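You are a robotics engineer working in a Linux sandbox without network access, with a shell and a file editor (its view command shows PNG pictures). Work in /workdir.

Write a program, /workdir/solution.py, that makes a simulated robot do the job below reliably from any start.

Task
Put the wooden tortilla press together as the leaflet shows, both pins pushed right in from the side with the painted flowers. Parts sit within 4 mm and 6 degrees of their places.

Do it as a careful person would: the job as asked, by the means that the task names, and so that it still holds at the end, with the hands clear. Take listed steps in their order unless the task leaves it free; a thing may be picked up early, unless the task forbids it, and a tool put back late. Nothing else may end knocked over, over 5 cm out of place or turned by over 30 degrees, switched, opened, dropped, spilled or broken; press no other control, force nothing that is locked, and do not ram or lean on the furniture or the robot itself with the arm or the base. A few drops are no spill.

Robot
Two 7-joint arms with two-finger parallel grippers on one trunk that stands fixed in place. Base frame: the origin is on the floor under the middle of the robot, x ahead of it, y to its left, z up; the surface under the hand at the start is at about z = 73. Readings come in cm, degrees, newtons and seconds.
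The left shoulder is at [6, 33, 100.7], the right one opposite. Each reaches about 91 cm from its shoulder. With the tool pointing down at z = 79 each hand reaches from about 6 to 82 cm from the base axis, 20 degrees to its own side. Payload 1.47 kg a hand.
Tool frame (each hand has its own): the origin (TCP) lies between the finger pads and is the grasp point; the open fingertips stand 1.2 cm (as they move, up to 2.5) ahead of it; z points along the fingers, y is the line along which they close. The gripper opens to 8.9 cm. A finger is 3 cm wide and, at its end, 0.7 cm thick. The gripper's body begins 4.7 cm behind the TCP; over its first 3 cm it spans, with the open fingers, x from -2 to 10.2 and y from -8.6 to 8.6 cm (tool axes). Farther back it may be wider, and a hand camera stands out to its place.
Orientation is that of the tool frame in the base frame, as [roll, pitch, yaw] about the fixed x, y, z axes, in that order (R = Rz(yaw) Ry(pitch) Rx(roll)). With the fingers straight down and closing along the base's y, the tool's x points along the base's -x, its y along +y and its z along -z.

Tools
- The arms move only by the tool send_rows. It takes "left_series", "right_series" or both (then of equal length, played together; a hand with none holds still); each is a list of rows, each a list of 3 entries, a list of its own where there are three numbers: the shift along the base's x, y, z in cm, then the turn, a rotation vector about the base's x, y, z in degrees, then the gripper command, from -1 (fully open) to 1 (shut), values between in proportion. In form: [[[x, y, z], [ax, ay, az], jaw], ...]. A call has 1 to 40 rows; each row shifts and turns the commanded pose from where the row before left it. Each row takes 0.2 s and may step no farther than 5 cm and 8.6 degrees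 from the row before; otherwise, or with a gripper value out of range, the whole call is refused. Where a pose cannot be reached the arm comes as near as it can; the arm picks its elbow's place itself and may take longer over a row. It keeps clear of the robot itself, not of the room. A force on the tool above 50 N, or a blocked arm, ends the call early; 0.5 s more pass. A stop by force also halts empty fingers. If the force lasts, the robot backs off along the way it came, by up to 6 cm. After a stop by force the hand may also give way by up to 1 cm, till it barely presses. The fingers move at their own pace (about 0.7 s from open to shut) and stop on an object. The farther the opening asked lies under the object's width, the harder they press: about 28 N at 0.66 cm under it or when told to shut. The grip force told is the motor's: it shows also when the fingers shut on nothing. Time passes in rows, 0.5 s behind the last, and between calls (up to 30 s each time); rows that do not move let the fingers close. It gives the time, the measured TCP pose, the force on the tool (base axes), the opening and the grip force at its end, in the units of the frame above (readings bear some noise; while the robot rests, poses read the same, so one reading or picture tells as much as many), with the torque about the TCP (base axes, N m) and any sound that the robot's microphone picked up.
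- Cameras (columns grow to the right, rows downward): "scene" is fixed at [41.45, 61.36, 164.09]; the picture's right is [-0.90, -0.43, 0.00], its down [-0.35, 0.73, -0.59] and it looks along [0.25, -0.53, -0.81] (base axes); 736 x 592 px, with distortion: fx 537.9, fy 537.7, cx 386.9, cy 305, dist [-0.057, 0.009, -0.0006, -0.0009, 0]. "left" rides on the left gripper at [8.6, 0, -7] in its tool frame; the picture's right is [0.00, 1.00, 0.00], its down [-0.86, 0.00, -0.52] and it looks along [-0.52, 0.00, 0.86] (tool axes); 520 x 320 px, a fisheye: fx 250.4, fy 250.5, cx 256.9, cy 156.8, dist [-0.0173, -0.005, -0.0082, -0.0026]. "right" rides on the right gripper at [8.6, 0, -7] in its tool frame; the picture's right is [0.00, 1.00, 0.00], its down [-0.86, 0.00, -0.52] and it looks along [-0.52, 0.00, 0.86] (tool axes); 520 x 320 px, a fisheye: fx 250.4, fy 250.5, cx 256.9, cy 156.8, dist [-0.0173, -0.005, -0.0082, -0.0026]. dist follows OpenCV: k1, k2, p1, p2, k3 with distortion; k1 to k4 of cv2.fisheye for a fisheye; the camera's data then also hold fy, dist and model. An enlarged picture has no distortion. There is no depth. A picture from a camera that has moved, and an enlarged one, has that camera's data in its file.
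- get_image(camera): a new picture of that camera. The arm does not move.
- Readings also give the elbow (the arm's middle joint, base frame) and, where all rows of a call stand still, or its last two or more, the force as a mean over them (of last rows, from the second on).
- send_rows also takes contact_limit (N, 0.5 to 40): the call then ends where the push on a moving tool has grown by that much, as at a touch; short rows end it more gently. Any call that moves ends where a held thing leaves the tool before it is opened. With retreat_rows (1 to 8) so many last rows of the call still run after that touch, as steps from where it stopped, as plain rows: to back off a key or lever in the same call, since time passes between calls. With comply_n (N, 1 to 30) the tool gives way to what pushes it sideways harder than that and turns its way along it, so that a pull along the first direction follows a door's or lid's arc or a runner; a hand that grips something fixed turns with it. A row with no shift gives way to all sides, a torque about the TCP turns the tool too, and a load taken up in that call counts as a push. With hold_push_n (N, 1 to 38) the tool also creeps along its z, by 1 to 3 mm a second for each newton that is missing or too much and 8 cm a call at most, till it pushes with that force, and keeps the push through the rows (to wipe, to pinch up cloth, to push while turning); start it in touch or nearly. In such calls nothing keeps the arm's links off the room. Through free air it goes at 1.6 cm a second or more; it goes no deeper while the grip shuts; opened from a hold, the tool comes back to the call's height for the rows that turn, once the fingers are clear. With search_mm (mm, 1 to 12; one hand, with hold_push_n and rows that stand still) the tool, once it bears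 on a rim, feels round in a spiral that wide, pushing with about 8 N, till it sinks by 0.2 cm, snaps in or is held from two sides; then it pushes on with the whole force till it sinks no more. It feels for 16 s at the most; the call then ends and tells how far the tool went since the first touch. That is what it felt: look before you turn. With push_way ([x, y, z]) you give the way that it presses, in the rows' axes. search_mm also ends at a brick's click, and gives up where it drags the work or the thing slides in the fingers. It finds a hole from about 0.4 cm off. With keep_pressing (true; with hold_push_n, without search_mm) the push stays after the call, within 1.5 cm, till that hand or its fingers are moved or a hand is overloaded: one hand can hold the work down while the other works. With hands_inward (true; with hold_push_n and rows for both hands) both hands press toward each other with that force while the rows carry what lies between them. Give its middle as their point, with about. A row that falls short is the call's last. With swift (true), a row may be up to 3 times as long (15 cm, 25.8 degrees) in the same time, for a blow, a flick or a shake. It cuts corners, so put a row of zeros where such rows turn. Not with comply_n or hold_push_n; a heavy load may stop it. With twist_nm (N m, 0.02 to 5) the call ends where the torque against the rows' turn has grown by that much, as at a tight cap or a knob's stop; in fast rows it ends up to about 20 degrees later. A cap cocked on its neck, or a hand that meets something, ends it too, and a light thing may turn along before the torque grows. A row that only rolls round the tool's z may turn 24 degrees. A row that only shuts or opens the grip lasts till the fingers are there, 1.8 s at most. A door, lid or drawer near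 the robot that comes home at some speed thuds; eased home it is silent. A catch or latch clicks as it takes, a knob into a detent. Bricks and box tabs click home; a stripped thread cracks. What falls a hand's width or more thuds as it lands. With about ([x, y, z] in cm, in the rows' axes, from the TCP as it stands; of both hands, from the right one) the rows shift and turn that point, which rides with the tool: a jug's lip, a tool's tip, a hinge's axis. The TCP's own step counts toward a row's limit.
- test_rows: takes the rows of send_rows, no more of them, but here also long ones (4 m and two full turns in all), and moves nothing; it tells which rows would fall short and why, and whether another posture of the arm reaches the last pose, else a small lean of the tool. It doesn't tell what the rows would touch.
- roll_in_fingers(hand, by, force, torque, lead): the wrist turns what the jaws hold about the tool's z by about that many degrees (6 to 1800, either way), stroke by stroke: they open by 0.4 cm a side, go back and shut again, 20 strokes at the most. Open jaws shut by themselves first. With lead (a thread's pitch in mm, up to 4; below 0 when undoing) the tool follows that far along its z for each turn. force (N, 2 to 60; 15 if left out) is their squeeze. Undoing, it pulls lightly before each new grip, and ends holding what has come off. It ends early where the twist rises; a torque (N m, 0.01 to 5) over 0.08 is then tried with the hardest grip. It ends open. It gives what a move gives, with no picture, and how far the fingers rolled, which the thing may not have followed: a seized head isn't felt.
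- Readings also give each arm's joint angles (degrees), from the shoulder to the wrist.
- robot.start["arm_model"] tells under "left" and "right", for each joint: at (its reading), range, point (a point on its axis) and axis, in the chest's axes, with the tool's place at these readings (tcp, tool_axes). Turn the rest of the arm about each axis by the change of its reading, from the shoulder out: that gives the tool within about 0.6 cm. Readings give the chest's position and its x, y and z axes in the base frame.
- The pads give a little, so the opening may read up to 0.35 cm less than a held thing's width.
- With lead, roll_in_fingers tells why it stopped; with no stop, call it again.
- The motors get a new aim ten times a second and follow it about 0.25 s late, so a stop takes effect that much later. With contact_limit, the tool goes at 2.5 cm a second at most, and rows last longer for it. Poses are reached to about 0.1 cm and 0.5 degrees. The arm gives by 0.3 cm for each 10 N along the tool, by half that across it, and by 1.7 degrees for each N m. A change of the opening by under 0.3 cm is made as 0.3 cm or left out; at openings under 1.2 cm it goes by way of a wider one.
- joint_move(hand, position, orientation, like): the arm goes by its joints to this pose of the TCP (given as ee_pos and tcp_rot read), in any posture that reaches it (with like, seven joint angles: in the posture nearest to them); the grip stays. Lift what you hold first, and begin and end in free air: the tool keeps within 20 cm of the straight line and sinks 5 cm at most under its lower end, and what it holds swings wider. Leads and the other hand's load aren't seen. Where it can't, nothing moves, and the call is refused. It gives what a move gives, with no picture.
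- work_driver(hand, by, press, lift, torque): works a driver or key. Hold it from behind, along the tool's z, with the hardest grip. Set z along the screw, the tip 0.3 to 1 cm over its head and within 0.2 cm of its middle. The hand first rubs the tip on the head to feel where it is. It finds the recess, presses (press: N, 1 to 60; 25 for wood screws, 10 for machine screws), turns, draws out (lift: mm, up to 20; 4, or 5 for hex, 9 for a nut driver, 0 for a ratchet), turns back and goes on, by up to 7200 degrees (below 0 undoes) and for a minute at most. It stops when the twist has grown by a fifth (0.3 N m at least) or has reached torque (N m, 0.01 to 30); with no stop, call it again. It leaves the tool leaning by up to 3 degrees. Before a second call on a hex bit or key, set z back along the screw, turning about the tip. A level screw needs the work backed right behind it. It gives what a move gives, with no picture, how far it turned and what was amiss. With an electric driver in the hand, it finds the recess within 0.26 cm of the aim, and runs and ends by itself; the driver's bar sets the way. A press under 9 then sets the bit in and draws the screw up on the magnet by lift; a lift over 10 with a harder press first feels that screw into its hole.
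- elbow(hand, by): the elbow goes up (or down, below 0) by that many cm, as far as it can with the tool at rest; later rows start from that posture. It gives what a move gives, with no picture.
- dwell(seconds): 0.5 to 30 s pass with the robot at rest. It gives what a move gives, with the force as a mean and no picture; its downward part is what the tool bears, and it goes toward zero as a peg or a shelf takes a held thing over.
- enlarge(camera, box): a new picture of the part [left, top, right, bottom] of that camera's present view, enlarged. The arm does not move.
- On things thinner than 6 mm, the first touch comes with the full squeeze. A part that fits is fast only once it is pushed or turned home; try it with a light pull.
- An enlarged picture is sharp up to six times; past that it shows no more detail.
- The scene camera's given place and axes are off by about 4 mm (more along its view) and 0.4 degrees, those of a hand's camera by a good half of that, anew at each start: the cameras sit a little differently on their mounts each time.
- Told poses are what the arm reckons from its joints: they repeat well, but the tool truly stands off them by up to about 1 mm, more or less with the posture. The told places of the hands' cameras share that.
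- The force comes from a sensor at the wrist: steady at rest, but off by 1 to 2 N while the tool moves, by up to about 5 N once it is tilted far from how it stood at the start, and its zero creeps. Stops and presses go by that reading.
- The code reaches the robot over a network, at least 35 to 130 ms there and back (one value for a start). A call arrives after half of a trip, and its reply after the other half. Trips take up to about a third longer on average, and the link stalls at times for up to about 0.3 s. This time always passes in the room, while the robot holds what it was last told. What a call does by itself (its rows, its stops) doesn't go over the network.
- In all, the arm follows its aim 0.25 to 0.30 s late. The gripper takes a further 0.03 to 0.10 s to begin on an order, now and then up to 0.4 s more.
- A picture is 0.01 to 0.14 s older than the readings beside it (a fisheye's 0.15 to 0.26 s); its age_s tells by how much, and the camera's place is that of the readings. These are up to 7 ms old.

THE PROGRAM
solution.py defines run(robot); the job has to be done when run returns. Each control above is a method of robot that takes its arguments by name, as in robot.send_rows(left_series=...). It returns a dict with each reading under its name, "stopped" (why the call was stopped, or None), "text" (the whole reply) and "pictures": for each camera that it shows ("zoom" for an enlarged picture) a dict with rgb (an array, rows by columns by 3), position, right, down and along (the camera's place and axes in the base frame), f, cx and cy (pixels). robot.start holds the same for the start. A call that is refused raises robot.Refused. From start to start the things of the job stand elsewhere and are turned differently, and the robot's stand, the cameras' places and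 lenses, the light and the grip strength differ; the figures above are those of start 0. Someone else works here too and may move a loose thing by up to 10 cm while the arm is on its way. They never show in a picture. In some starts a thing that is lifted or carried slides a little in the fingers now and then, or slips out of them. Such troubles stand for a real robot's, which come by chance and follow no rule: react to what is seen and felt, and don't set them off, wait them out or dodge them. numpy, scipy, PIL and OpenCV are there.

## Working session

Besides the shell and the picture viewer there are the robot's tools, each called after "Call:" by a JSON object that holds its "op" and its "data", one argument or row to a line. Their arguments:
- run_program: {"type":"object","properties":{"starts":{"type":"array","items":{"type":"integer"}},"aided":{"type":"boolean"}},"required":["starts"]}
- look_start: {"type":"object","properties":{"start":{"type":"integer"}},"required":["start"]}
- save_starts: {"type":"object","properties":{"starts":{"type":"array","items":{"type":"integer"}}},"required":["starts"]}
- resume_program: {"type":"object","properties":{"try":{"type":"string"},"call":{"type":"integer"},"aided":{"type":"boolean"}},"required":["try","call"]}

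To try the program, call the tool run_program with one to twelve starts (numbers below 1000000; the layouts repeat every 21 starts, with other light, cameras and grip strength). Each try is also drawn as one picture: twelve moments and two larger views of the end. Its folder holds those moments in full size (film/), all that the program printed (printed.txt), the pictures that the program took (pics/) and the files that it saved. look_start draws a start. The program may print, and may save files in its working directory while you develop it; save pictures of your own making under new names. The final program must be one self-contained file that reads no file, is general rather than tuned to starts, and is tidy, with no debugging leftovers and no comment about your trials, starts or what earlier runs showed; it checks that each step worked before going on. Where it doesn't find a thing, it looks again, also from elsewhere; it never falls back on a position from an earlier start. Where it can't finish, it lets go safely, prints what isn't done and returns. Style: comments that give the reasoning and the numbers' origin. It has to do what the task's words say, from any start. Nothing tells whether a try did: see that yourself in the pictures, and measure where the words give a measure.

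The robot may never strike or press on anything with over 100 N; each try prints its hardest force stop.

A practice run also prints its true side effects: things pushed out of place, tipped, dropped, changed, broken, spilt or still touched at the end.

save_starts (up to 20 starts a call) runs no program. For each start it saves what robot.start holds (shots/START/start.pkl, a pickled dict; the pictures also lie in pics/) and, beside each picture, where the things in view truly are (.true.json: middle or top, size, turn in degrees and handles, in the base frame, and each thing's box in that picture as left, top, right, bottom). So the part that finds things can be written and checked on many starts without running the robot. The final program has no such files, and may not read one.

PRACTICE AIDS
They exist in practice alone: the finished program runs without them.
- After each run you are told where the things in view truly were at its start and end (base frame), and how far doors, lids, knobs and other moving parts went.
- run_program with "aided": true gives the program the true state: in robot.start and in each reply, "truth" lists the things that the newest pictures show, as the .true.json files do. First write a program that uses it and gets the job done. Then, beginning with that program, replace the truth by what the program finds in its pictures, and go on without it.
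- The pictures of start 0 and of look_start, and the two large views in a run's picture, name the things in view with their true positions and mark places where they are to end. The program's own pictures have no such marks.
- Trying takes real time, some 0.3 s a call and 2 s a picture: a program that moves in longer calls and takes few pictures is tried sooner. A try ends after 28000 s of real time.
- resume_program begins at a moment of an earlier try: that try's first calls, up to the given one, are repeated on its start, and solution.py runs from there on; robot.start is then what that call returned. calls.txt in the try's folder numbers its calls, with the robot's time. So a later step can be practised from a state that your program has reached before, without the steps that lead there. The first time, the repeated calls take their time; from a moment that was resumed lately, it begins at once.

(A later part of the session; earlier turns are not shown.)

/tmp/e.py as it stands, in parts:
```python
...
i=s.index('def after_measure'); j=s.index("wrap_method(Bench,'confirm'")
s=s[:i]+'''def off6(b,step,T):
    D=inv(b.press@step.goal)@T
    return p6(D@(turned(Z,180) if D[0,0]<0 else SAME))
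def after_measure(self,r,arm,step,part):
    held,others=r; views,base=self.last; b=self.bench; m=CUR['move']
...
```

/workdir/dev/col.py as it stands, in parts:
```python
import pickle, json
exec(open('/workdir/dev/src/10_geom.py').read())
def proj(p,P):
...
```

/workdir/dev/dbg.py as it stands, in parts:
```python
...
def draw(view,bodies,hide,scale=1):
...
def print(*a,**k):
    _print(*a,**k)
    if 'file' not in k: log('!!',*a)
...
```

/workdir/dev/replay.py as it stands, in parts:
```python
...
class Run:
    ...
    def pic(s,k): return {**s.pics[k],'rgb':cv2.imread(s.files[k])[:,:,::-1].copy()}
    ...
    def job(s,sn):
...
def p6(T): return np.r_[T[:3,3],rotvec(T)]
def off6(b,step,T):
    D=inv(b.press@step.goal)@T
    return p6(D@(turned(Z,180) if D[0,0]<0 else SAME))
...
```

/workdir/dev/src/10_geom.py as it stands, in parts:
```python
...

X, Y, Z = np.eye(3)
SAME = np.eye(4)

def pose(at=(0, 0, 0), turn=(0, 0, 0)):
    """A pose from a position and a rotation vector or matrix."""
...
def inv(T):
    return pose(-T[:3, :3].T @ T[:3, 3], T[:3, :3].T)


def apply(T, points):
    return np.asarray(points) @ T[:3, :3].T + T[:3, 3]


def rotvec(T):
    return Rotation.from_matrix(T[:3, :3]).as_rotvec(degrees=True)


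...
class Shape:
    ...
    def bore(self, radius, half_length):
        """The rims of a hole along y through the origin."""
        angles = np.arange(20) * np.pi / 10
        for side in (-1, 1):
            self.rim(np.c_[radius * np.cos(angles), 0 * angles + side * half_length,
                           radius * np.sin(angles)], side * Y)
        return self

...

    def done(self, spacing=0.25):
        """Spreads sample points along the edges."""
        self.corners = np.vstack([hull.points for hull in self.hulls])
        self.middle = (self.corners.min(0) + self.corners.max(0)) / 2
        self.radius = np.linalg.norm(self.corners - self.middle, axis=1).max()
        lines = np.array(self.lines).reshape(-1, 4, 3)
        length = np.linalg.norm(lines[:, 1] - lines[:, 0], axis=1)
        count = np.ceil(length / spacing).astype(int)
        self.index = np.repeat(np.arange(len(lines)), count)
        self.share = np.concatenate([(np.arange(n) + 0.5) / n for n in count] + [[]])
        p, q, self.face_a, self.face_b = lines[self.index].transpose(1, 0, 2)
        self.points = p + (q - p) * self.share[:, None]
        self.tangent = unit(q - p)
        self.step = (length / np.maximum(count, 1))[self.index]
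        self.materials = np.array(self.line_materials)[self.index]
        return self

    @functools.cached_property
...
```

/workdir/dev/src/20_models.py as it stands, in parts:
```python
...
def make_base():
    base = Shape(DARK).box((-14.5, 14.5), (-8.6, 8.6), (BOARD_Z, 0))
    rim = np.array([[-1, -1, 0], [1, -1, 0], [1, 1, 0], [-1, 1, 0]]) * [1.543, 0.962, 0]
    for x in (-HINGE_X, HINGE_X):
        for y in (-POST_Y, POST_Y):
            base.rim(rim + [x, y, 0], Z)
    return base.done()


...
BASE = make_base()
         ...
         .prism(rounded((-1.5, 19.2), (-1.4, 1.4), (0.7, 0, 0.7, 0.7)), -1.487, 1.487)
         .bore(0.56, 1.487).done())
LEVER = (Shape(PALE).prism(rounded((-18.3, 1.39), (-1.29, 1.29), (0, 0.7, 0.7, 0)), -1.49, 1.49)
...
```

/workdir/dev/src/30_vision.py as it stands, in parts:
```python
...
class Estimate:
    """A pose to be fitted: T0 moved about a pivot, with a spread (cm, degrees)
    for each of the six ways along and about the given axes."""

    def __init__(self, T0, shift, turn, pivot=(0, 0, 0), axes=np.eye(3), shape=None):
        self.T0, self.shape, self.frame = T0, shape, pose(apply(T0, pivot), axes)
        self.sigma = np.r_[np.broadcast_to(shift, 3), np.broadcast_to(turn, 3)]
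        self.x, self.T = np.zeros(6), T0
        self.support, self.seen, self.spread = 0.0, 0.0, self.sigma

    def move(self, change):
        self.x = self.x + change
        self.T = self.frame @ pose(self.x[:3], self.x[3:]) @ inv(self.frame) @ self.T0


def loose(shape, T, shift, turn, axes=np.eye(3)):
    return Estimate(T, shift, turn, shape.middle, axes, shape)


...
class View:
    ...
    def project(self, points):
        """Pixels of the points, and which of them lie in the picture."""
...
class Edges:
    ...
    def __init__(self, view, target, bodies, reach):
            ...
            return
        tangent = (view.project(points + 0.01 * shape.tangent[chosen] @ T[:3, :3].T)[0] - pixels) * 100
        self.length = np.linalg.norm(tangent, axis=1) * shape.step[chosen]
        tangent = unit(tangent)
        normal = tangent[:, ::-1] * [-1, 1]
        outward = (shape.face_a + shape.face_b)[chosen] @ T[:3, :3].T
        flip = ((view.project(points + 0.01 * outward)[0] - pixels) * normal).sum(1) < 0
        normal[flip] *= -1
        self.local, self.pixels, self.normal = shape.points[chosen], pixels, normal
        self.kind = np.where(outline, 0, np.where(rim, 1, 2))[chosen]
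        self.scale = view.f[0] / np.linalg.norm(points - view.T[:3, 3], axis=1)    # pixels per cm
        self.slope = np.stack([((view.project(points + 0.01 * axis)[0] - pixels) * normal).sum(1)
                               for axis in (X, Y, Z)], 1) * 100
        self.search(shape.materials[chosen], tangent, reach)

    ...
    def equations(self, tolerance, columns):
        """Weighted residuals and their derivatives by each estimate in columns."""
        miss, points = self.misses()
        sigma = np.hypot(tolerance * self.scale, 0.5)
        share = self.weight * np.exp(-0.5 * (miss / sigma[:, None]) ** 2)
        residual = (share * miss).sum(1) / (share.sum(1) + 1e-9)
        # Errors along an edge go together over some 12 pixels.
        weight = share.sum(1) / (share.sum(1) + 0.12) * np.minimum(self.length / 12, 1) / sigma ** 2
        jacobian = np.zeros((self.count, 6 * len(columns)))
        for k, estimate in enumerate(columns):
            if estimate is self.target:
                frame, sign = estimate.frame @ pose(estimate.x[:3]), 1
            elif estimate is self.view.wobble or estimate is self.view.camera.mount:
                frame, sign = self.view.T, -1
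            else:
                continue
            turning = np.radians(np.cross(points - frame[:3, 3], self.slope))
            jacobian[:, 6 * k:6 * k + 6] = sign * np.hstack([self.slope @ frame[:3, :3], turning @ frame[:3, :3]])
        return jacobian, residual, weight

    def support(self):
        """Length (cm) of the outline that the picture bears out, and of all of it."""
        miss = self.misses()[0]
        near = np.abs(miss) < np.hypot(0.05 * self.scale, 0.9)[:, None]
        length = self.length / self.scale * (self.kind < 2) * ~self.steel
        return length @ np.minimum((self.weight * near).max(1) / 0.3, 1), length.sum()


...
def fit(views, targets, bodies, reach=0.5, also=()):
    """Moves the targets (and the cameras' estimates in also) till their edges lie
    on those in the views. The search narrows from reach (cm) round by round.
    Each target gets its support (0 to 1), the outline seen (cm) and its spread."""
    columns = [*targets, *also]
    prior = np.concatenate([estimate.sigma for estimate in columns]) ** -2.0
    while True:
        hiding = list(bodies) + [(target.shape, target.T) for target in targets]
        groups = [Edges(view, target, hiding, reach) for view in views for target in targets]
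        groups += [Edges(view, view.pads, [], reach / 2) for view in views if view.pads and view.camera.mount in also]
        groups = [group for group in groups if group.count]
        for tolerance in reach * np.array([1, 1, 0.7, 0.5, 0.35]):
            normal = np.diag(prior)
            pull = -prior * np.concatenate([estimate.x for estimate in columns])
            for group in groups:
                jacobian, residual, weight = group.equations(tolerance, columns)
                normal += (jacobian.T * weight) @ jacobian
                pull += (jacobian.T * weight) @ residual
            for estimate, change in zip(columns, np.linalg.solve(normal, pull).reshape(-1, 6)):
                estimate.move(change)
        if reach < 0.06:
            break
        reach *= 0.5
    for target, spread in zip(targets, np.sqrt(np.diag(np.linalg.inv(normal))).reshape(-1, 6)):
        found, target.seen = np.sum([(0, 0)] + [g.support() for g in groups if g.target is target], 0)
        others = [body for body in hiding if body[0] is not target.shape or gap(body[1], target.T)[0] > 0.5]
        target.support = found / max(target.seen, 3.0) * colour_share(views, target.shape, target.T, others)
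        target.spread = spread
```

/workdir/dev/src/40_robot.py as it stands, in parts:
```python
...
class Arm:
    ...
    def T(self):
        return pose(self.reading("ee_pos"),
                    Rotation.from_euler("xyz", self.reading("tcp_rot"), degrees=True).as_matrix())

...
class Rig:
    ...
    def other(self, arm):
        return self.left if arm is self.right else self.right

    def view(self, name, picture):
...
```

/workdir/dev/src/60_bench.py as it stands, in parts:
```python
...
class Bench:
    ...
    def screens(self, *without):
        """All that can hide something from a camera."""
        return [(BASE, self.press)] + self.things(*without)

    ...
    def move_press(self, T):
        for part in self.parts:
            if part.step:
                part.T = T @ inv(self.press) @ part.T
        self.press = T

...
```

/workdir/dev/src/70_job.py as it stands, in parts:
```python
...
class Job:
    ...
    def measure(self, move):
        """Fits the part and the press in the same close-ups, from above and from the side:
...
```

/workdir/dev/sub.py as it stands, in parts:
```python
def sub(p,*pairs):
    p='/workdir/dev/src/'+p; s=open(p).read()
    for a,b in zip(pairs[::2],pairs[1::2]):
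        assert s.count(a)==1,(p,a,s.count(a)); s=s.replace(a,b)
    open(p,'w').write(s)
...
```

View /tmp/a.png

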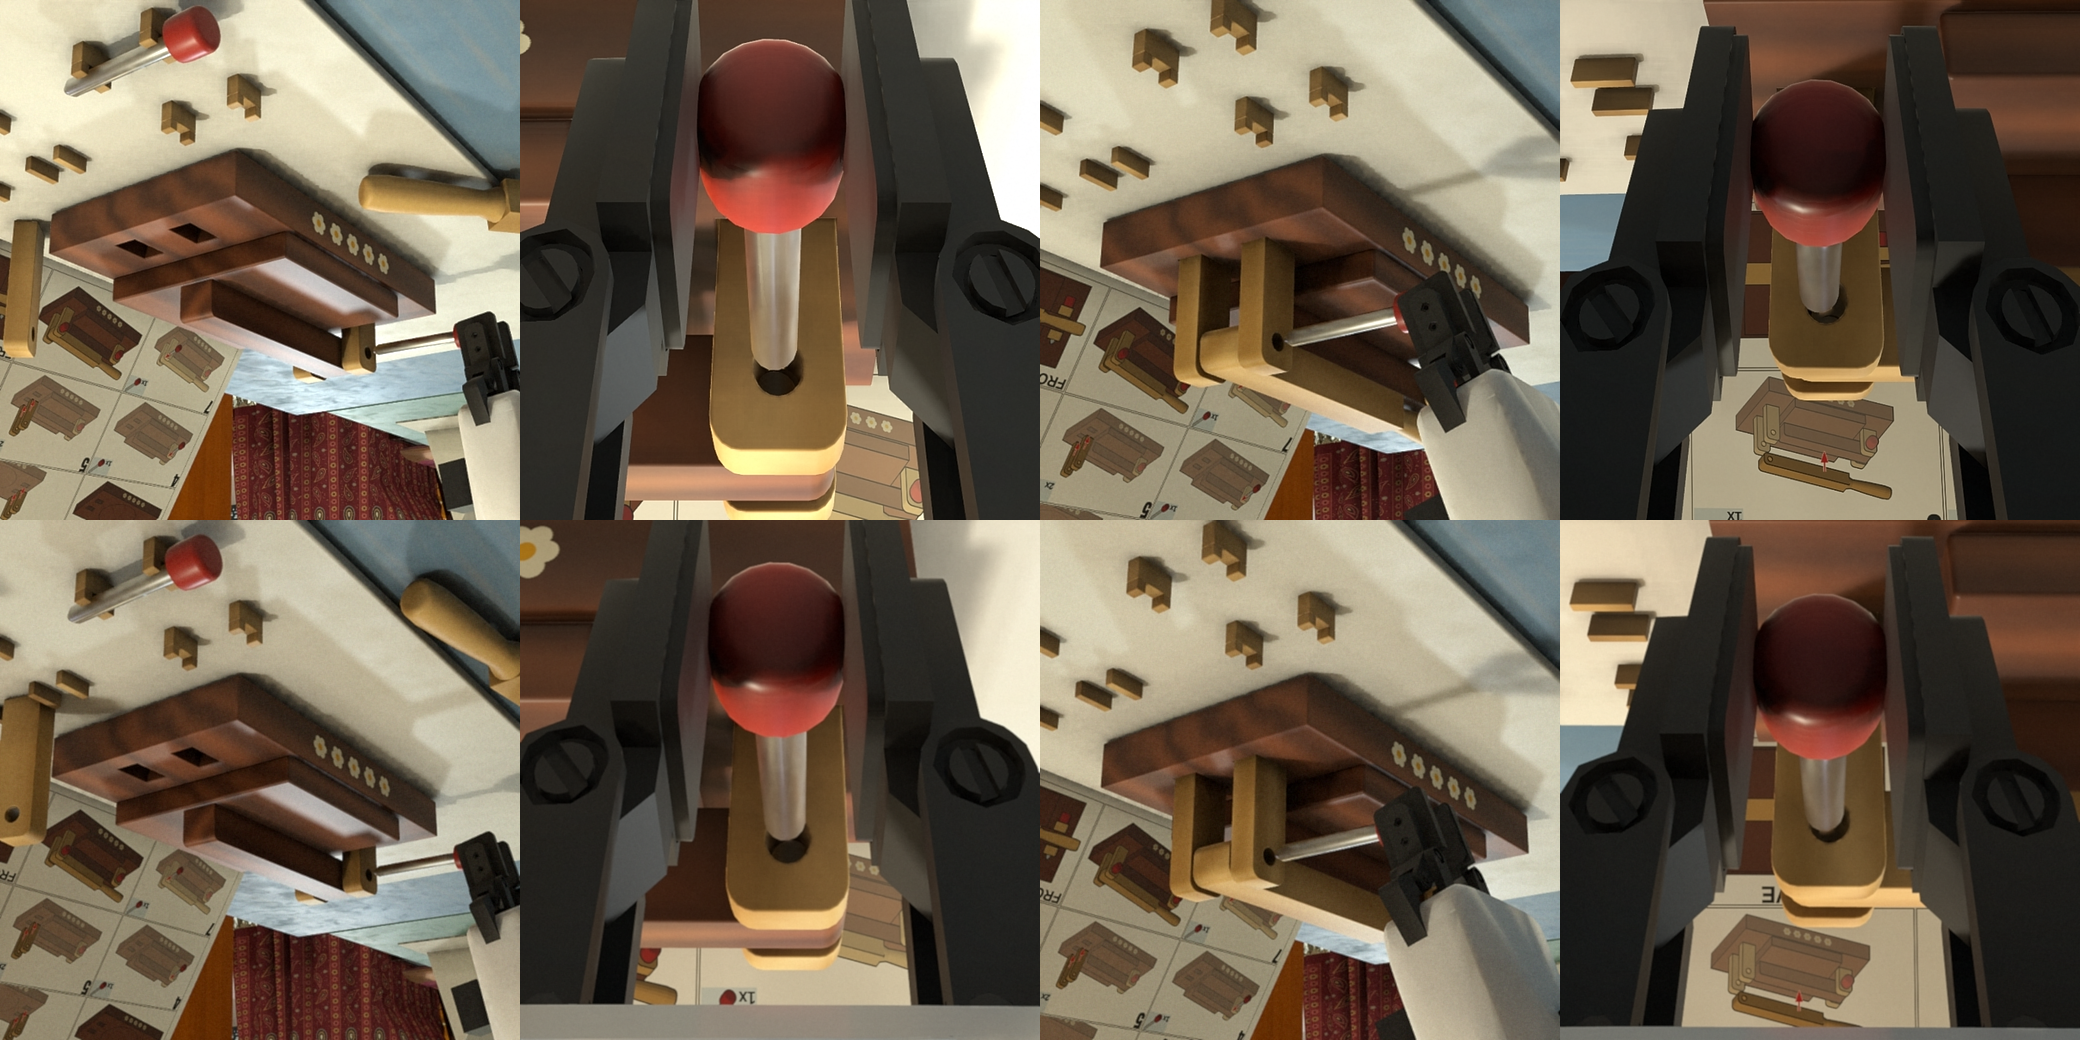

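```bash
cd /workdir
cat > dev/ev.py <<'E'
# ev.py run [first last] : chained offline replay of the measures of a run
exec(open('/workdir/dev/replay.py').read())
import os
def tfirst(truth,name,c,r=2.5):
    for t in truth:
        if name in t['name'] and np.linalg.norm(c-t['centre'])<r: return np.array(t['centre'])
    return np.full(3,np.nan)
def evaluate(name,lo=0,hi=999,pics=False,verbose=True):
    R=Run(name); press=None; grip=None; key=None; out=[]
    for sn in R.snaps:
        if sn['kind']!='measure' or not lo<=sn['d']<=hi: continue
        j,m=R.job(sn); b=j.bench; arm=m.arm
        to=inv(b.press)@m.to
        b.move_press(press if press is not None else (b.site if not lo else b.press)); 
        k=(sn['move'][0],m.origin.tobytes())
        if arm.load:
            arm.grip=grip if k==key else inv(m.grasp.T)
        key=k; t0=time.process_time()
        try: e,others=j.measure(m)
        except Trouble as t:
            print(sn['d'],m.step.text,'TROUBLE',t); continue
        dt=time.process_time()-t0
        press,grip=b.press,arm.grip
        c=apply(e.T,m.part.shape.middle); cb=apply(b.press,BASE.middle)
        tb=tfirst(sn['truth'],'base',cb); rel=b.press[:3,:3].T@((c-cb)-(tfirst(sn['truth'],m.part.kind.name.split()[0],c)-tb))
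        views,base=j.last
        s=p6(arm.grip@m.grasp.T) if arm.load else off6(b,m.step,e.T)
        out.append((m.step.kind.name,bool(arm.load),rel,s,e.support))
        if verbose: print(f"{sn['d']:2d} {m.step.text[:10]:10s} {arm.name[0]} {e.support:.2f}/{e.seen:3.0f} b{base.support:.2f}",'slip' if arm.load else 'off ',s,'rel',rel,'base',(cb-tb).round(2),rotvec(b.press@inv(b.site)).round(1),' '.join(f'{o.support:.1f}' for o in others.values()),'%.1fs'%dt)
        if pics:
            bodies=b.screens(m.part,*others)+[(x.shape,x.T) for x in (e,*others.values())]
            ims=[draw(v,bodies) for v in views]; h=max(i.shape[0] for i in ims)
            cv2.imwrite(f"/tmp/ev_{name}_{sn['d']}.png",np.hstack([np.pad(i,((0,h-i.shape[0]),(0,0),(0,0))) for i in ims]))
    return out
def summary(out):
    for kind in ('short post','tall post','plate','lever','pin'):
        for held in (True,False):
            r=np.array([o[2] for o in out if o[0]==kind and o[1]==held]); s=np.array([o[3] for o in out if o[0]==kind and o[1]==held])
            if len(r): print(f'{kind:10s}','held' if held else 'free',len(r),'rel mean',np.nanmean(r,0),'sd',np.nanstd(r,0),'rot rms',np.sqrt((s[:,3:]**2).mean(0)),'sup min %.2f'%min(o[4] for o in out if o[0]==kind and o[1]==held))
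if __name__=='__main__':
    a=sys.argv
    summary(evaluate(a[1],*map(int,a[2:4]),pics=len(a)>2,verbose=not os.environ.get('Q')))
E
export OMP_NUM_THREADS=1 OPENBLAS_NUM_THREADS=1; (python3 dev/ev.py 017_start5 > /tmp/e5.txt 2>&1 &  python3 dev/ev.py 017_start3 > /tmp/e3.txt 2>&1; wait); cat /tmp/e5.txt | cut -c1-200
```

```text
 4 far short  r 0.96/ 42 b0.87 slip [-0.16 -0.13  0.14  0.18  0.23 -0.67] rel [-0.01 -0.11 -0.08] base [ 0.23 -0.01 -0.03] [ 0.2 -0.2  0.1]  0.3s
 5 far short  r 0.82/ 43 b0.83 slip [-0.4  -0.11  0.32  1.34  1.32  0.43] rel [-0.25 -0.08 -0.11] base [ 0.22 -0.   -0.03] [ 0.2 -0.2  0.1]  0.5s
 6 far short  r 0.82/ 43 b0.83 slip [-0.42 -0.12  0.33  1.47  1.35  0.95] rel [-0.27 -0.   -0.02] base [ 0.22  0.01 -0.04] [ 0.2 -0.2  0.1]  0.5s
 7 far short  r 0.85/ 43 b0.84 slip [-0.37 -0.14  0.34  1.85  0.82  1.38] rel [-0.25 -0.08 -0.08] base [ 0.24 -0.02 -0.06] [ 0.2 -0.2  0.2]  0.5s
 8 far short  r 0.83/ 43 b0.83 slip [-0.39 -0.14  0.29  1.96  0.78  1.61] rel [-0.32 -0.04 -0.09] base [ 0.22 -0.02 -0.03] [ 0.2 -0.2  0.1]  0.5s
 9 far short  r 0.83/ 43 b0.83 slip [-0.38 -0.15  0.32  2.03  0.92  1.58] rel [-0.24 -0.02 -0.11] base [ 0.25 -0.   -0.04] [ 0.2 -0.2  0.1]  0.5s
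10 far short  r 0.82/ 43 b0.83 slip [-0.39 -0.16  0.31  2.01  0.83  1.71] rel [-0.29 -0.03 -0.07] base [ 0.24  0.   -0.04] [ 0.2 -0.2  0.1]  0.5s
11 far short  r 0.90/ 43 b0.82 slip [-0.3  -0.13  0.27  1.68  0.3   1.33] rel [-0.22 -0.05 -0.07] base [ 0.23 -0.01 -0.04] [ 0.2 -0.2  0.1]  0.5s
12 far short  r 0.86/ 43 b0.81 slip [-0.35 -0.11  0.34  1.86  0.62  1.5 ] rel [-0.3  -0.05 -0.1 ] base [ 0.21 -0.02 -0.06] [ 0.2 -0.2  0.2]  0.5s
13 far short  r 0.86/ 43 b0.85 slip [-0.37 -0.15  0.33  1.84 -0.15  1.47] rel [-0.29 -0.06 -0.12] base [ 0.23 -0.01 -0.05] [ 0.2 -0.2  0.1]  0.5s
14 far short  r 0.83/ 43 b0.84 slip [-0.36 -0.11  0.34  1.86 -0.16  1.44] rel [-0.31 -0.06 -0.07] base [ 0.22 -0.   -0.05] [ 0.2 -0.2  0.1]  0.5s
16 far short  l 0.92/ 42 b0.68 slip [ 0.06 -0.15 -0.18 -0.4   0.28 -0.18] rel [-0.07  0.04  0.13] base [-0.14 -0.08  0.07] [-0.1 -0.2  0.1]  0.5s
17 far short  l 0.92/ 42 b0.69 slip [ 0.06 -0.15 -0.21 -0.36  0.4   0.02] rel [-0.13  0.01  0.1 ] base [-0.11 -0.11  0.12] [-0.1 -0.3  0.1]  0.3s
18 far short  l 0.92/ 37 b0.69 off  [-0.03  0.06  0.09 -0.21  0.25  0.45] rel [-0.15  0.01  0.14] base [-0.17 -0.1   0.06] [-0.1 -0.3  0. ]  0.2s
20 near short r 0.89/ 41 b0.82 slip [-0.12 -0.17 -0.01  0.06  0.05 -0.12] rel [0.   0.   0.14] base [ 0.19 -0.02  0.02] [-0.  -0.1  0. ] 1.0 0.5s
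21 near short r 0.89/ 41 b0.81 slip [-0.14 -0.17 -0.02 -0.09 -0.11 -0.39] rel [ 0.05 -0.01  0.06] base [ 0.21 -0.    0.04] [ 0.1 -0.2  0.1] 0.9 0.6s
22 near short r 0.90/ 41 b0.81 slip [-0.11 -0.18  0.   -0.07 -0.25 -0.27] rel [-0.01 -0.    0.12] base [ 0.2  -0.01  0.01] [ 0.1 -0.2  0. ] 0.9 0.5s
23 near short r 0.99/ 38 b0.80 off  [-0.   -0.01  0.08  0.   -0.09 -0.01] rel [0.02 0.04 0.17] base [0.19 0.01 0.01] [ 0.1 -0.2  0.1] 1.0 0.3s
25 plate      l 0.73/160 b0.54 slip [ 0.14 -0.13 -0.02  0.13  0.34 -0.09] rel [-0.02 -0.01  0.01] base [-0.13 -0.08  0.07] [-0.  -0.2  0.1] 0.6 0.9 0.8s
26 plate      l 0.74/190 b0.67 slip [ 0.18 -0.14 -0.04 -0.03  0.26 -0.11] rel [-0.09  0.01  0.1 ] base [-0.15 -0.08  0.08] [-0.1 -0.1  0.1] 0.7 0.6 0.7s
27 plate      l 0.72/221 b0.73 off  [ 0.11  0.   -0.01 -0.13 -0.12  0.07] rel [-0.05 -0.    0.  ] base [-0.14 -0.07  0.09] [-0.3 -0.2  0.1] 0.8 0.8 0.3s
32 plate's pi l 0.74/ 13 b0.64 slip [-0.03 -0.04  0.12 -0.19 -0.72 -0.95] rel [-0.13  0.01  0.13] base [ 0.14 -0.14 -0.02] [-0.2 -0.3 -0.1] 0.3 0.6 0.6 0.6s
33 plate's pi l 0.83/ 13 b0.53 slip [-0.03 -0.04  0.08 -0.23 -0.85 -1.07] rel [ 0.04 -0.02  0.06] base [0.17 0.07 0.07] [-0.2 -0.2 -0.1] 0.1 0.8 0.5 0.6s
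34 plate's pi l 0.82/ 13 b0.57 slip [ 0.03 -0.04  0.27 -0.18 -4.82 -0.76] rel [0.01 0.04 0.23] base [ 0.16 -0.02  0.05] [-0.2 -0.2 -0. ] 0.2 0.8 0.6 0.6s
35 plate's pi l 0.72/ 13 b0.54 slip [-0.01 -0.04  0.1  -0.28 -0.68 -1.01] rel [ 0.09 -0.11  0.05] base [0.3  0.09 0.02] [-0.2 -0.1 -0.1] 0.2 0.7 0.5 0.6s
36 plate's pi l 0.88/ 25 b0.61 off  [ 0.   -1.47 -0.1  -1.45  1.31  0.24] rel [ 0.02  0.01 -0.17] base [0.   0.03 0.1 ] [-0.1 -0.  -2.7] 0.5 0.7 0.6 0.4s
37 plate's pi l 0.79/ 18 b0.67 off  [-0.   -0.22 -0.03  0.8  -2.03 -0.28] rel [-0.   -0.01  0.11] base [-0.03 -0.02  0.21] [-0.2 -0.2 -2.9] 0.1 0.6 0.5 0.4s
39 far tall p r 0.95/ 48 b0.65 slip [ 0.25 -0.19  0.06 -0.52 -0.93 -0.12] rel [ 0.14  0.12 -0.12] base [0.05 0.06 0.13] [ 0.5 -0.4 -2.9]  0.3s
40 far tall p r 0.90/ 44 b0.67 slip [ 0.21 -0.25 -0.18 -0.43 -0.36  0.24] rel [0.11 0.09 0.02] base [0.1  0.09 0.18] [ 0.7 -0.6 -3. ]  0.3s
41 far tall p r 0.92/ 43 b0.69 slip [ 0.2  -0.22 -0.25 -0.36 -0.13  0.28] rel [0.15 0.12 0.04] base [0.08 0.07 0.2 ] [ 0.8 -0.7 -2.9]  0.3s
42 far tall p r 0.89/ 44 b0.66 slip [ 0.26 -0.2  -0.2  -0.41 -0.42  0.07] rel [ 0.23  0.12 -0.  ] base [0.09 0.08 0.21] [ 0.8 -0.7 -3. ]  0.5s
43 far tall p r 0.92/ 44 b0.66 slip [ 0.21 -0.22 -0.22 -0.37  0.47  0.22] rel [0.15 0.11 0.07] base [0.09 0.08 0.19] [ 0.8 -0.8 -3. ]  0.2s
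44 far tall p r 0.89/ 44 b0.66 slip [ 0.21 -0.18 -0.2  -0.34  0.12  0.14] rel [ 0.18  0.13 -0.05] base [0.05 0.1  0.21] [ 0.8 -0.7 -2.9]  0.5s
45 far tall p r 0.89/ 45 b0.65 slip [ 0.25 -0.17 -0.17 -0.38  0.25  0.19] rel [0.15 0.08 0.  ] base [0.06 0.07 0.19] [ 0.8 -0.8 -3. ]  0.6s
46 far tall p r 0.92/ 44 b0.66 slip [ 0.21 -0.21 -0.3  -0.5   0.7   0.02] rel [0.18 0.08 0.16] base [0.08 0.06 0.19] [ 0.8 -0.6 -3. ]  0.3s
47 far tall p r 0.89/ 45 b0.69 slip [ 0.25 -0.16 -0.2  -0.55  0.08 -0.24] rel [0.18 0.07 0.02] base [0.07 0.08 0.21] [ 0.9 -0.6 -3. ]  0.6s
49 far tall p r 0.86/ 34 b0.57 slip [-0.38 -0.01  0.13  0.01  2.05  0.59] rel [ 0.24  0.21 -0.44] base [-0.17 -0.08  0.18] [ 0.4 -0.6 -2.8]  0.5s
50 far tall p r 0.98/ 30 b0.63 slip [-0.08 -0.01 -0.06 -0.32  0.24  0.73] rel [ 0.05  0.08 -0.12] base [-0.1  -0.03  0.13] [ 0.2 -0.6 -2.7]  0.2s
51 far tall p r 0.97/ 35 b0.61 slip [ 0.13  0.   -0.22 -0.46 -0.83  0.35] rel [-0.1   0.12  0.08] base [-0.07 -0.    0.1 ] [ 0.  -0.4 -2.8]  0.3s
52 far tall p r 0.90/ 41 b0.63 off  [-0.   -0.01  0.01 -0.18  0.14  0.49] rel [-0.    0.02  0.01] base [ 0.04 -0.05  0.13] [-0.1 -0.1 -3. ]  0.2s
54 near tall  r 0.93/ 47 b0.55 slip [ 0.03  0.   -0.16  0.42 -0.32  0.07] rel [-0.    0.03  0.1 ] base [-0.01  0.03  0.03] [-0.3  0.1 -3.1] 0.9 0.3s
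55 near tall  r 0.97/ 45 b0.54 slip [ 0.1   0.03 -0.15  0.35 -0.54  0.17] rel [-0.15 -0.01  0.11] base [ 0.02  0.02 -0.  ] [-0.3  0.1 -3.1] 0.9 0.3s
56 near tall  r 0.97/ 44 b0.56 slip [ 0.05  0.02 -0.14  0.47 -0.29  0.31] rel [-0.06  0.05  0.18] base [ 0.01  0.03 -0.02] [-0.3  0.  -3.1] 0.9 0.3s
57 near tall  r 0.96/ 48 b0.49 off  [ 0.03 -0.01  0.06  0.15  0.06  0.38] rel [-0.03  0.05  0.1 ] base [-0.03  0.01 -0.02] [-0.3  0.  -3. ] 0.9 0.3s
59 lever      r 0.80/ 81 b0.61 slip [ 0.01 -0.18 -0.07 -0.28  0.59 -0.16] rel [0.08 0.09 0.06] base [ 0.14 -0.01  0.03] [-0.1  0.4 -3. ] 0.9 1.0 0.7s
60 lever      r 0.93/ 83 b0.64 slip [ 0.01 -0.17 -0.04 -0.11  0.51 -0.3 ] rel [ 0.02  0.07 -0.  ] base [0.13 0.   0.02] [-0.2  0.1 -3. ] 1.0 1.0 0.3s
61 lever      r 0.93/ 83 b0.61 slip [ 0.02 -0.19  0.03 -0.09  0.49 -0.31] rel [0.06 0.04 0.06] base [ 0.13  0.01 -0.03] [-0.2  0.  -3. ] 1.0 1.0 0.3s
62 lever      r 0.92/113 b0.68 off  [-0.06  0.    0.03  0.07  0.06 -0.32] rel [0.01 0.   0.04] base [0.11 0.02 0.  ] [-0.2 -0.  -3. ] 0.9 0.9 0.3s
64 lever's pi l 0.80/ 14 b0.60 slip [-0.14 -0.05  0.06 -0.2  -0.02 -0.7 ] rel [0.05 0.2  0.16] base [ 0.05  0.   -0.04] [-0.1 -0.3 -2.8] 0.8 0.7 0.7 0.6s
65 lever's pi l 0.71/ 14 b0.49 slip [-0.33 -0.04  0.17 -0.39  0.87 -1.17] rel [-0.07  0.08  0.1 ] base [ 0.34 -0.06 -0.17] [-0.2 -0.5 -2.9] 0.9 0.6 0.6 1.0s
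66 lever's pi l 0.68/ 13 b0.54 slip [-0.13 -0.09 -0.26 -0.44  4.66 -1.14] rel [-0.18 -0.51  0.16] base [ 0.47 -0.13 -0.24] [-0.3 -0.5 -3. ] 0.9 0.6 0.5 1.2s
70 lever's pi l 0.73/ 14 b0.54 slip [-0.23 -0.05  0.1  -0.    1.42 -0.48] rel [-0.08 -0.04  0.17] base [ 0.3  -0.07 -0.23] [-0.3 -0.5 -2.9] 0.7 0.6 0.6 0.6s
71 lever's pi l 0.71/ 13 b0.53 slip [-0.1  -0.05 -0.31 -0.23  5.5  -1.07] rel [-0.15 -0.63  0.12] base [ 0.49 -0.09 -0.22] [-0.3 -0.6 -3. ] 0.9 0.6 0.5 1.2s
75 lever's pi l 0.72/ 14 b0.56 slip [-0.27 -0.02  0.08  0.38  1.26  0.7 ] rel [-0.08 -0.03  0.18] base [ 0.35 -0.07 -0.2 ] [-0.3 -0.6 -2.9] 0.7 0.6 0.6 0.7s
76 lever's pi l 0.69/ 13 b0.51 slip [-0.1  -0.01 -0.29  0.19  4.69  0.05] rel [-0.11 -0.48  0.15] base [ 0.45 -0.09 -0.22] [-0.3 -0.5 -2.9] 0.9 0.6 0.6 1.2s
80 lever's pi l 0.78/ 14 b0.56 slip [-0.29 -0.01  0.11  0.05  0.08 -0.15] rel [-0.02  0.12  0.2 ] base [ 0.25 -0.06 -0.14] [-0.3 -0.5 -2.9] 0.7 0.6 0.6 0.6s
81 lever's pi l 0.89/ 13 b0.57 slip [-0.16 -0.01 -0.01  0.08 -0.12 -0.2 ] rel [0.02 0.14 0.08] base [0.08 0.02 0.02] [-0.1 -0.4 -2.7] 0.9 0.7 0.7 0.6s
82 lever's pi l 0.87/ 25 b0.50 off  [-0.08 -0.17 -0.04 -0.05 -0.64  0.04] rel [-0.02  0.2  -0.05] base [-0.03  0.    0.02] [-0.1 -0.2 -2.8] 0.9 0.7 0.8 0.4s
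short post held 16 rel mean [-0.18 -0.03 -0.02] sd [0.13 0.04 0.09] rot rms [1.43 0.67 1.12] sup min 0.82
short post free 2 rel mean [-0.06  0.02  0.16] sd [0.09 0.02 0.01] rot rms [0.15 0.19 0.32] sup min 0.92
tall post  held 15 rel mean [0.1  0.09 0.  ] sd [0.12 0.05 0.15] rot rms [0.41 0.7  0.31] sup min 0.86
tall post  free 2 rel mean [-0.01  0.04  0.05] sd [0.01 0.01 0.05] rot rms [0.16 0.11 0.44] sup min 0.90
plate      held 2 rel mean [-0.06 -0.    0.05] sd [0.04 0.01 0.04] rot rms [0.09 0.3  0.1 ] sup min 0.73
plate      free 1 rel mean [-0.05 -0.    0.  ] sd [0. 0. 0.] rot rms [0.13 0.12 0.07] sup min 0.72
lever      held 3 rel mean [0.06 0.07 0.04] sd [0.03 0.02 0.03] rot rms [0.18 0.53 0.26] sup min 0.80
lever      free 1 rel mean [0.01 0.   0.04] sd [0. 0. 0.] rot rms [0.07 0.06 0.32] sup min 0.92
pin        held 13 rel mean [-0.05 -0.1   0.14] sd [0.08 0.26 0.05] rot rms [0.25 2.82 0.82] sup min 0.68
pin        free 3 rel mean [ 0.    0.07 -0.04] sd [0.02 0.09 0.11] rot rms [0.96 1.44 0.21] sup min 0.79
```

```bash
cd /workdir && cp -r dev/src dev/src_v4 && cat dev/sub.py && cat > /tmp/p.py <<'E'
import sys; sys.path.insert(0,'/workdir/dev')
from sub import *
sub('10_geom.py','''    def done(self, spacing=0.25):
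        """Spreads sample points along the edges."""
''','''    def done(self, spacing=0.25, shaded=False):
        """Spreads sample points along the edges. Each has a slack: by how much (cm) it
        may seem out of place. A shadow widens the foot of a broad, dark thing."""
''','''        self.materials = np.array(self.line_materials)[self.index]
''','''        self.materials = np.array(self.line_materials)[self.index]
        self.slack = np.where(shaded * (self.points[:, 2] < self.corners[:, 2].min() + 0.01), PAR('shade',0.2), PAR('slack',0.02))
''','''X, Y, Z = np.eye(3)
''','''import os
def PAR(name,default): return float(os.environ.get(name,default))
X, Y, Z = np.eye(3)
''')
sub('20_models.py','return base.done()','return base.done(shaded=True)','.bore(0.56, 1.487).done())','.bore(0.56, 1.487).done(shaded=True))')
sub('30_vision.py','''    for each of the six ways along and about the given axes."""

    def __init__(self, T0, shift, turn, pivot=(0, 0, 0), axes=np.eye(3), shape=None):
        self.T0, self.shape, self.frame = T0, shape, pose(apply(T0, pivot), axes)
        self.sigma = np.r_[np.broadcast_to(shift, 3), np.broadcast_to(turn, 3)]
        self.x, self.T = np.zeros(6), T0
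        self.support, self.seen, self.spread = 0.0, 0.0, self.sigma

    def move(self, change):
        self.x = self.x + change
        self.T = self.frame @ pose(self.x[:3], self.x[3:]) @ inv(self.frame) @ self.T0
''','''    for each of the six ways along and about the given axes. With a carrier,
    it also moves as that estimate does."""

    def __init__(self, T0, shift, turn, pivot=(0, 0, 0), axes=np.eye(3), shape=None, carrier=None):
        self.T0, self.shape, self.carrier, self.frame = T0, shape, carrier, pose(apply(T0, pivot), axes)
        self.sigma = np.r_[np.broadcast_to(shift, 3), np.broadcast_to(turn, 3)]
        self.x, self.motion = np.zeros(6), SAME
        self.support, self.seen = 0.0, 0.0

    @property
    def T(self):
        return (self.carrier.motion if self.carrier else SAME) @ self.motion @ self.T0

    def move(self, change):
        self.x = self.x + change
        self.motion = self.frame @ pose(self.x[:3], self.x[3:]) @ inv(self.frame)
''','''def loose(shape, T, shift, turn, axes=np.eye(3)):
    return Estimate(T, shift, turn, shape.middle, axes, shape)
''','''def loose(shape, T, shift, turn):
    return Estimate(T, shift, turn, shape.middle, shape=shape)
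''','''        self.local, self.pixels, self.normal = shape.points[chosen], pixels, normal
''','''        self.local, self.slack, self.pixels, self.normal = shape.points[chosen], shape.slack[chosen], pixels, normal
''','''        sigma = np.hypot(tolerance * self.scale, 0.5)
''','''        sigma = np.hypot(np.hypot(tolerance, self.slack) * self.scale, 0.5)
''','''        # Errors along an edge go together over some 12 pixels.
        weight = share.sum(1) / (share.sum(1) + 0.12) * np.minimum(self.length / 12, 1) / sigma ** 2
''','''        # Errors along an edge go together over some 12 pixels, or 2 cm.
        weight = share.sum(1) / (share.sum(1) + 0.12) * self.length / np.maximum(12, PAR('corr',2) * self.scale) / sigma ** 2
''','''            if estimate is self.target:
''','''            if estimate is self.target or estimate is self.target.carrier:
''','''        near = np.abs(miss) < np.hypot(0.05 * self.scale, 0.9)[:, None]
        length = self.length / self.scale * (self.kind < 2) * ~self.steel
''','''        near = np.abs(miss) < np.hypot((0.03 + self.slack) * self.scale, 0.9)[:, None]
        length = self.length / self.scale * (self.kind < 2) * ~self.steel
''','''    for target, spread in zip(targets, np.sqrt(np.diag(np.linalg.inv(normal))).reshape(-1, 6)):
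''','''    for target in targets:
''','''        target.spread = spread
''','',''' its support (0 to 1), the outline seen (cm) and its spread."""''',''' its support (0 to 1) and the length of its outline in sight (cm)."""''')
E
python3 /tmp/p.py; grep -n "loose(.*,.*,.*,.*,.*)" dev/src/*.py | head -20; export OMP_NUM_THREADS=1 OPENBLAS_NUM_THREADS=1; Q=1 python3 dev/ev.py 017_start5
```

```text
def sub(p,*pairs):
    p='/workdir/dev/src/'+p; s=open(p).read()
    for a,b in zip(pairs[::2],pairs[1::2]):
        assert s.count(a)==1,(p,a,s.count(a)); s=s.replace(a,b)
    open(p,'w').write(s)
def between(p,a,b,new):
    p='/workdir/dev/src/'+p; s=open(p).read(); i=s.index(a); j=s.index(b,i) if b else len(s)
    open(p,'w').write(s[:i]+new+s[j:])
dev/src/50_find.py:74:    estimates = [loose(shape, T, 0.6, (4, 4, 12)) for T in poses]
dev/src/60_bench.py:163:        base, board = (loose(shape, self.site, (0.5, 0.5, 0.3), (0.05, 0.05, 1)) for shape in (BASE, BOARD))
dev/src/70_job.py:50:        estimate = loose(part.shape, part.T, (0.3, 0.3, 0.08), (1, 1, 5))
dev/src/70_job.py:153:        base = loose(BASE, bench.press, (0.3, 0.3, 0.1), (0.2, 0.2, 1))
short post held 16 rel mean [-0.06 -0.04 -0.06] sd [0.03 0.03 0.08] rot rms [0.27 0.53 0.3 ] sup min 0.89
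short post free 2 rel mean [-0.07  0.02  0.12] sd [0.06 0.02 0.02] rot rms [0.11 0.03 0.18] sup min 0.91
tall post  held 15 rel mean [0.05 0.09 0.08] sd [0.06 0.04 0.07] rot rms [0.43 0.38 0.32] sup min 0.89
tall post  free 2 rel mean [0.01 0.05 0.05] sd [0.   0.01 0.01] rot rms [0.15 0.25 0.36] sup min 0.91
plate      held 2 rel mean [-0.07 -0.01  0.01] sd [0.03 0.   0.05] rot rms [0.12 0.21 0.04] sup min 0.73
plate      free 1 rel mean [-0.04 -0.01 -0.  ] sd [0. 0. 0.] rot rms [0.06 0.09 0.05] sup min 0.73
lever      held 3 rel mean [0.05 0.07 0.03] sd [0.02 0.02 0.03] rot rms [0.15 0.52 0.27] sup min 0.91
lever      free 1 rel mean [0.01 0.01 0.03] sd [0. 0. 0.] rot rms [0.08 0.04 0.36] sup min 0.93
pin        held 13 rel mean [0.01 0.16 0.13] sd [0.03 0.05 0.08] rot rms [0.17 2.23 0.62] sup min 0.79
pin        free 3 rel mean [-0.03  0.07 -0.  ] sd [0.03 0.08 0.07] rot rms [0.29 0.1  0.84] sup min 0.77
```

```bash
cd /workdir && export OMP_NUM_THREADS=1 OPENBLAS_NUM_THREADS=1; cat > /tmp/a.py <<'E'
exec(open('/workdir/dev/replay.py').read())
rows=[]
for name,ds in (('017_start5',(32,34,66)),('017_start3',(28,30,58))):
    R=Run(name); ims=[]
    for sn in R.snaps:
        if sn['kind']=='measure' and sn['d'] in ds:
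            j,m=R.job(sn); v=j.rig.view(j.rig.other(m.arm).name,R.pic(sn['npic']))
            c=v.project(apply(m.arm.T@m.arm.grip,[[0,4,0]]))[0][0].astype(int)
            im=np.pad(v.picture['rgb'][:,:,::-1],((100,100),(100,100),(0,0)))[c[1]+100-45:c[1]+145,c[0]+100-85:c[0]+185]
            ims.append(cv2.resize(im,None,fx=4,fy=4,interpolation=cv2.INTER_CUBIC))
    rows.append(np.hstack(ims))
cv2.imwrite('/tmp/a.png',np.vstack(rows))
E
python3 /tmp/a.py
```

```text
(no output)
```

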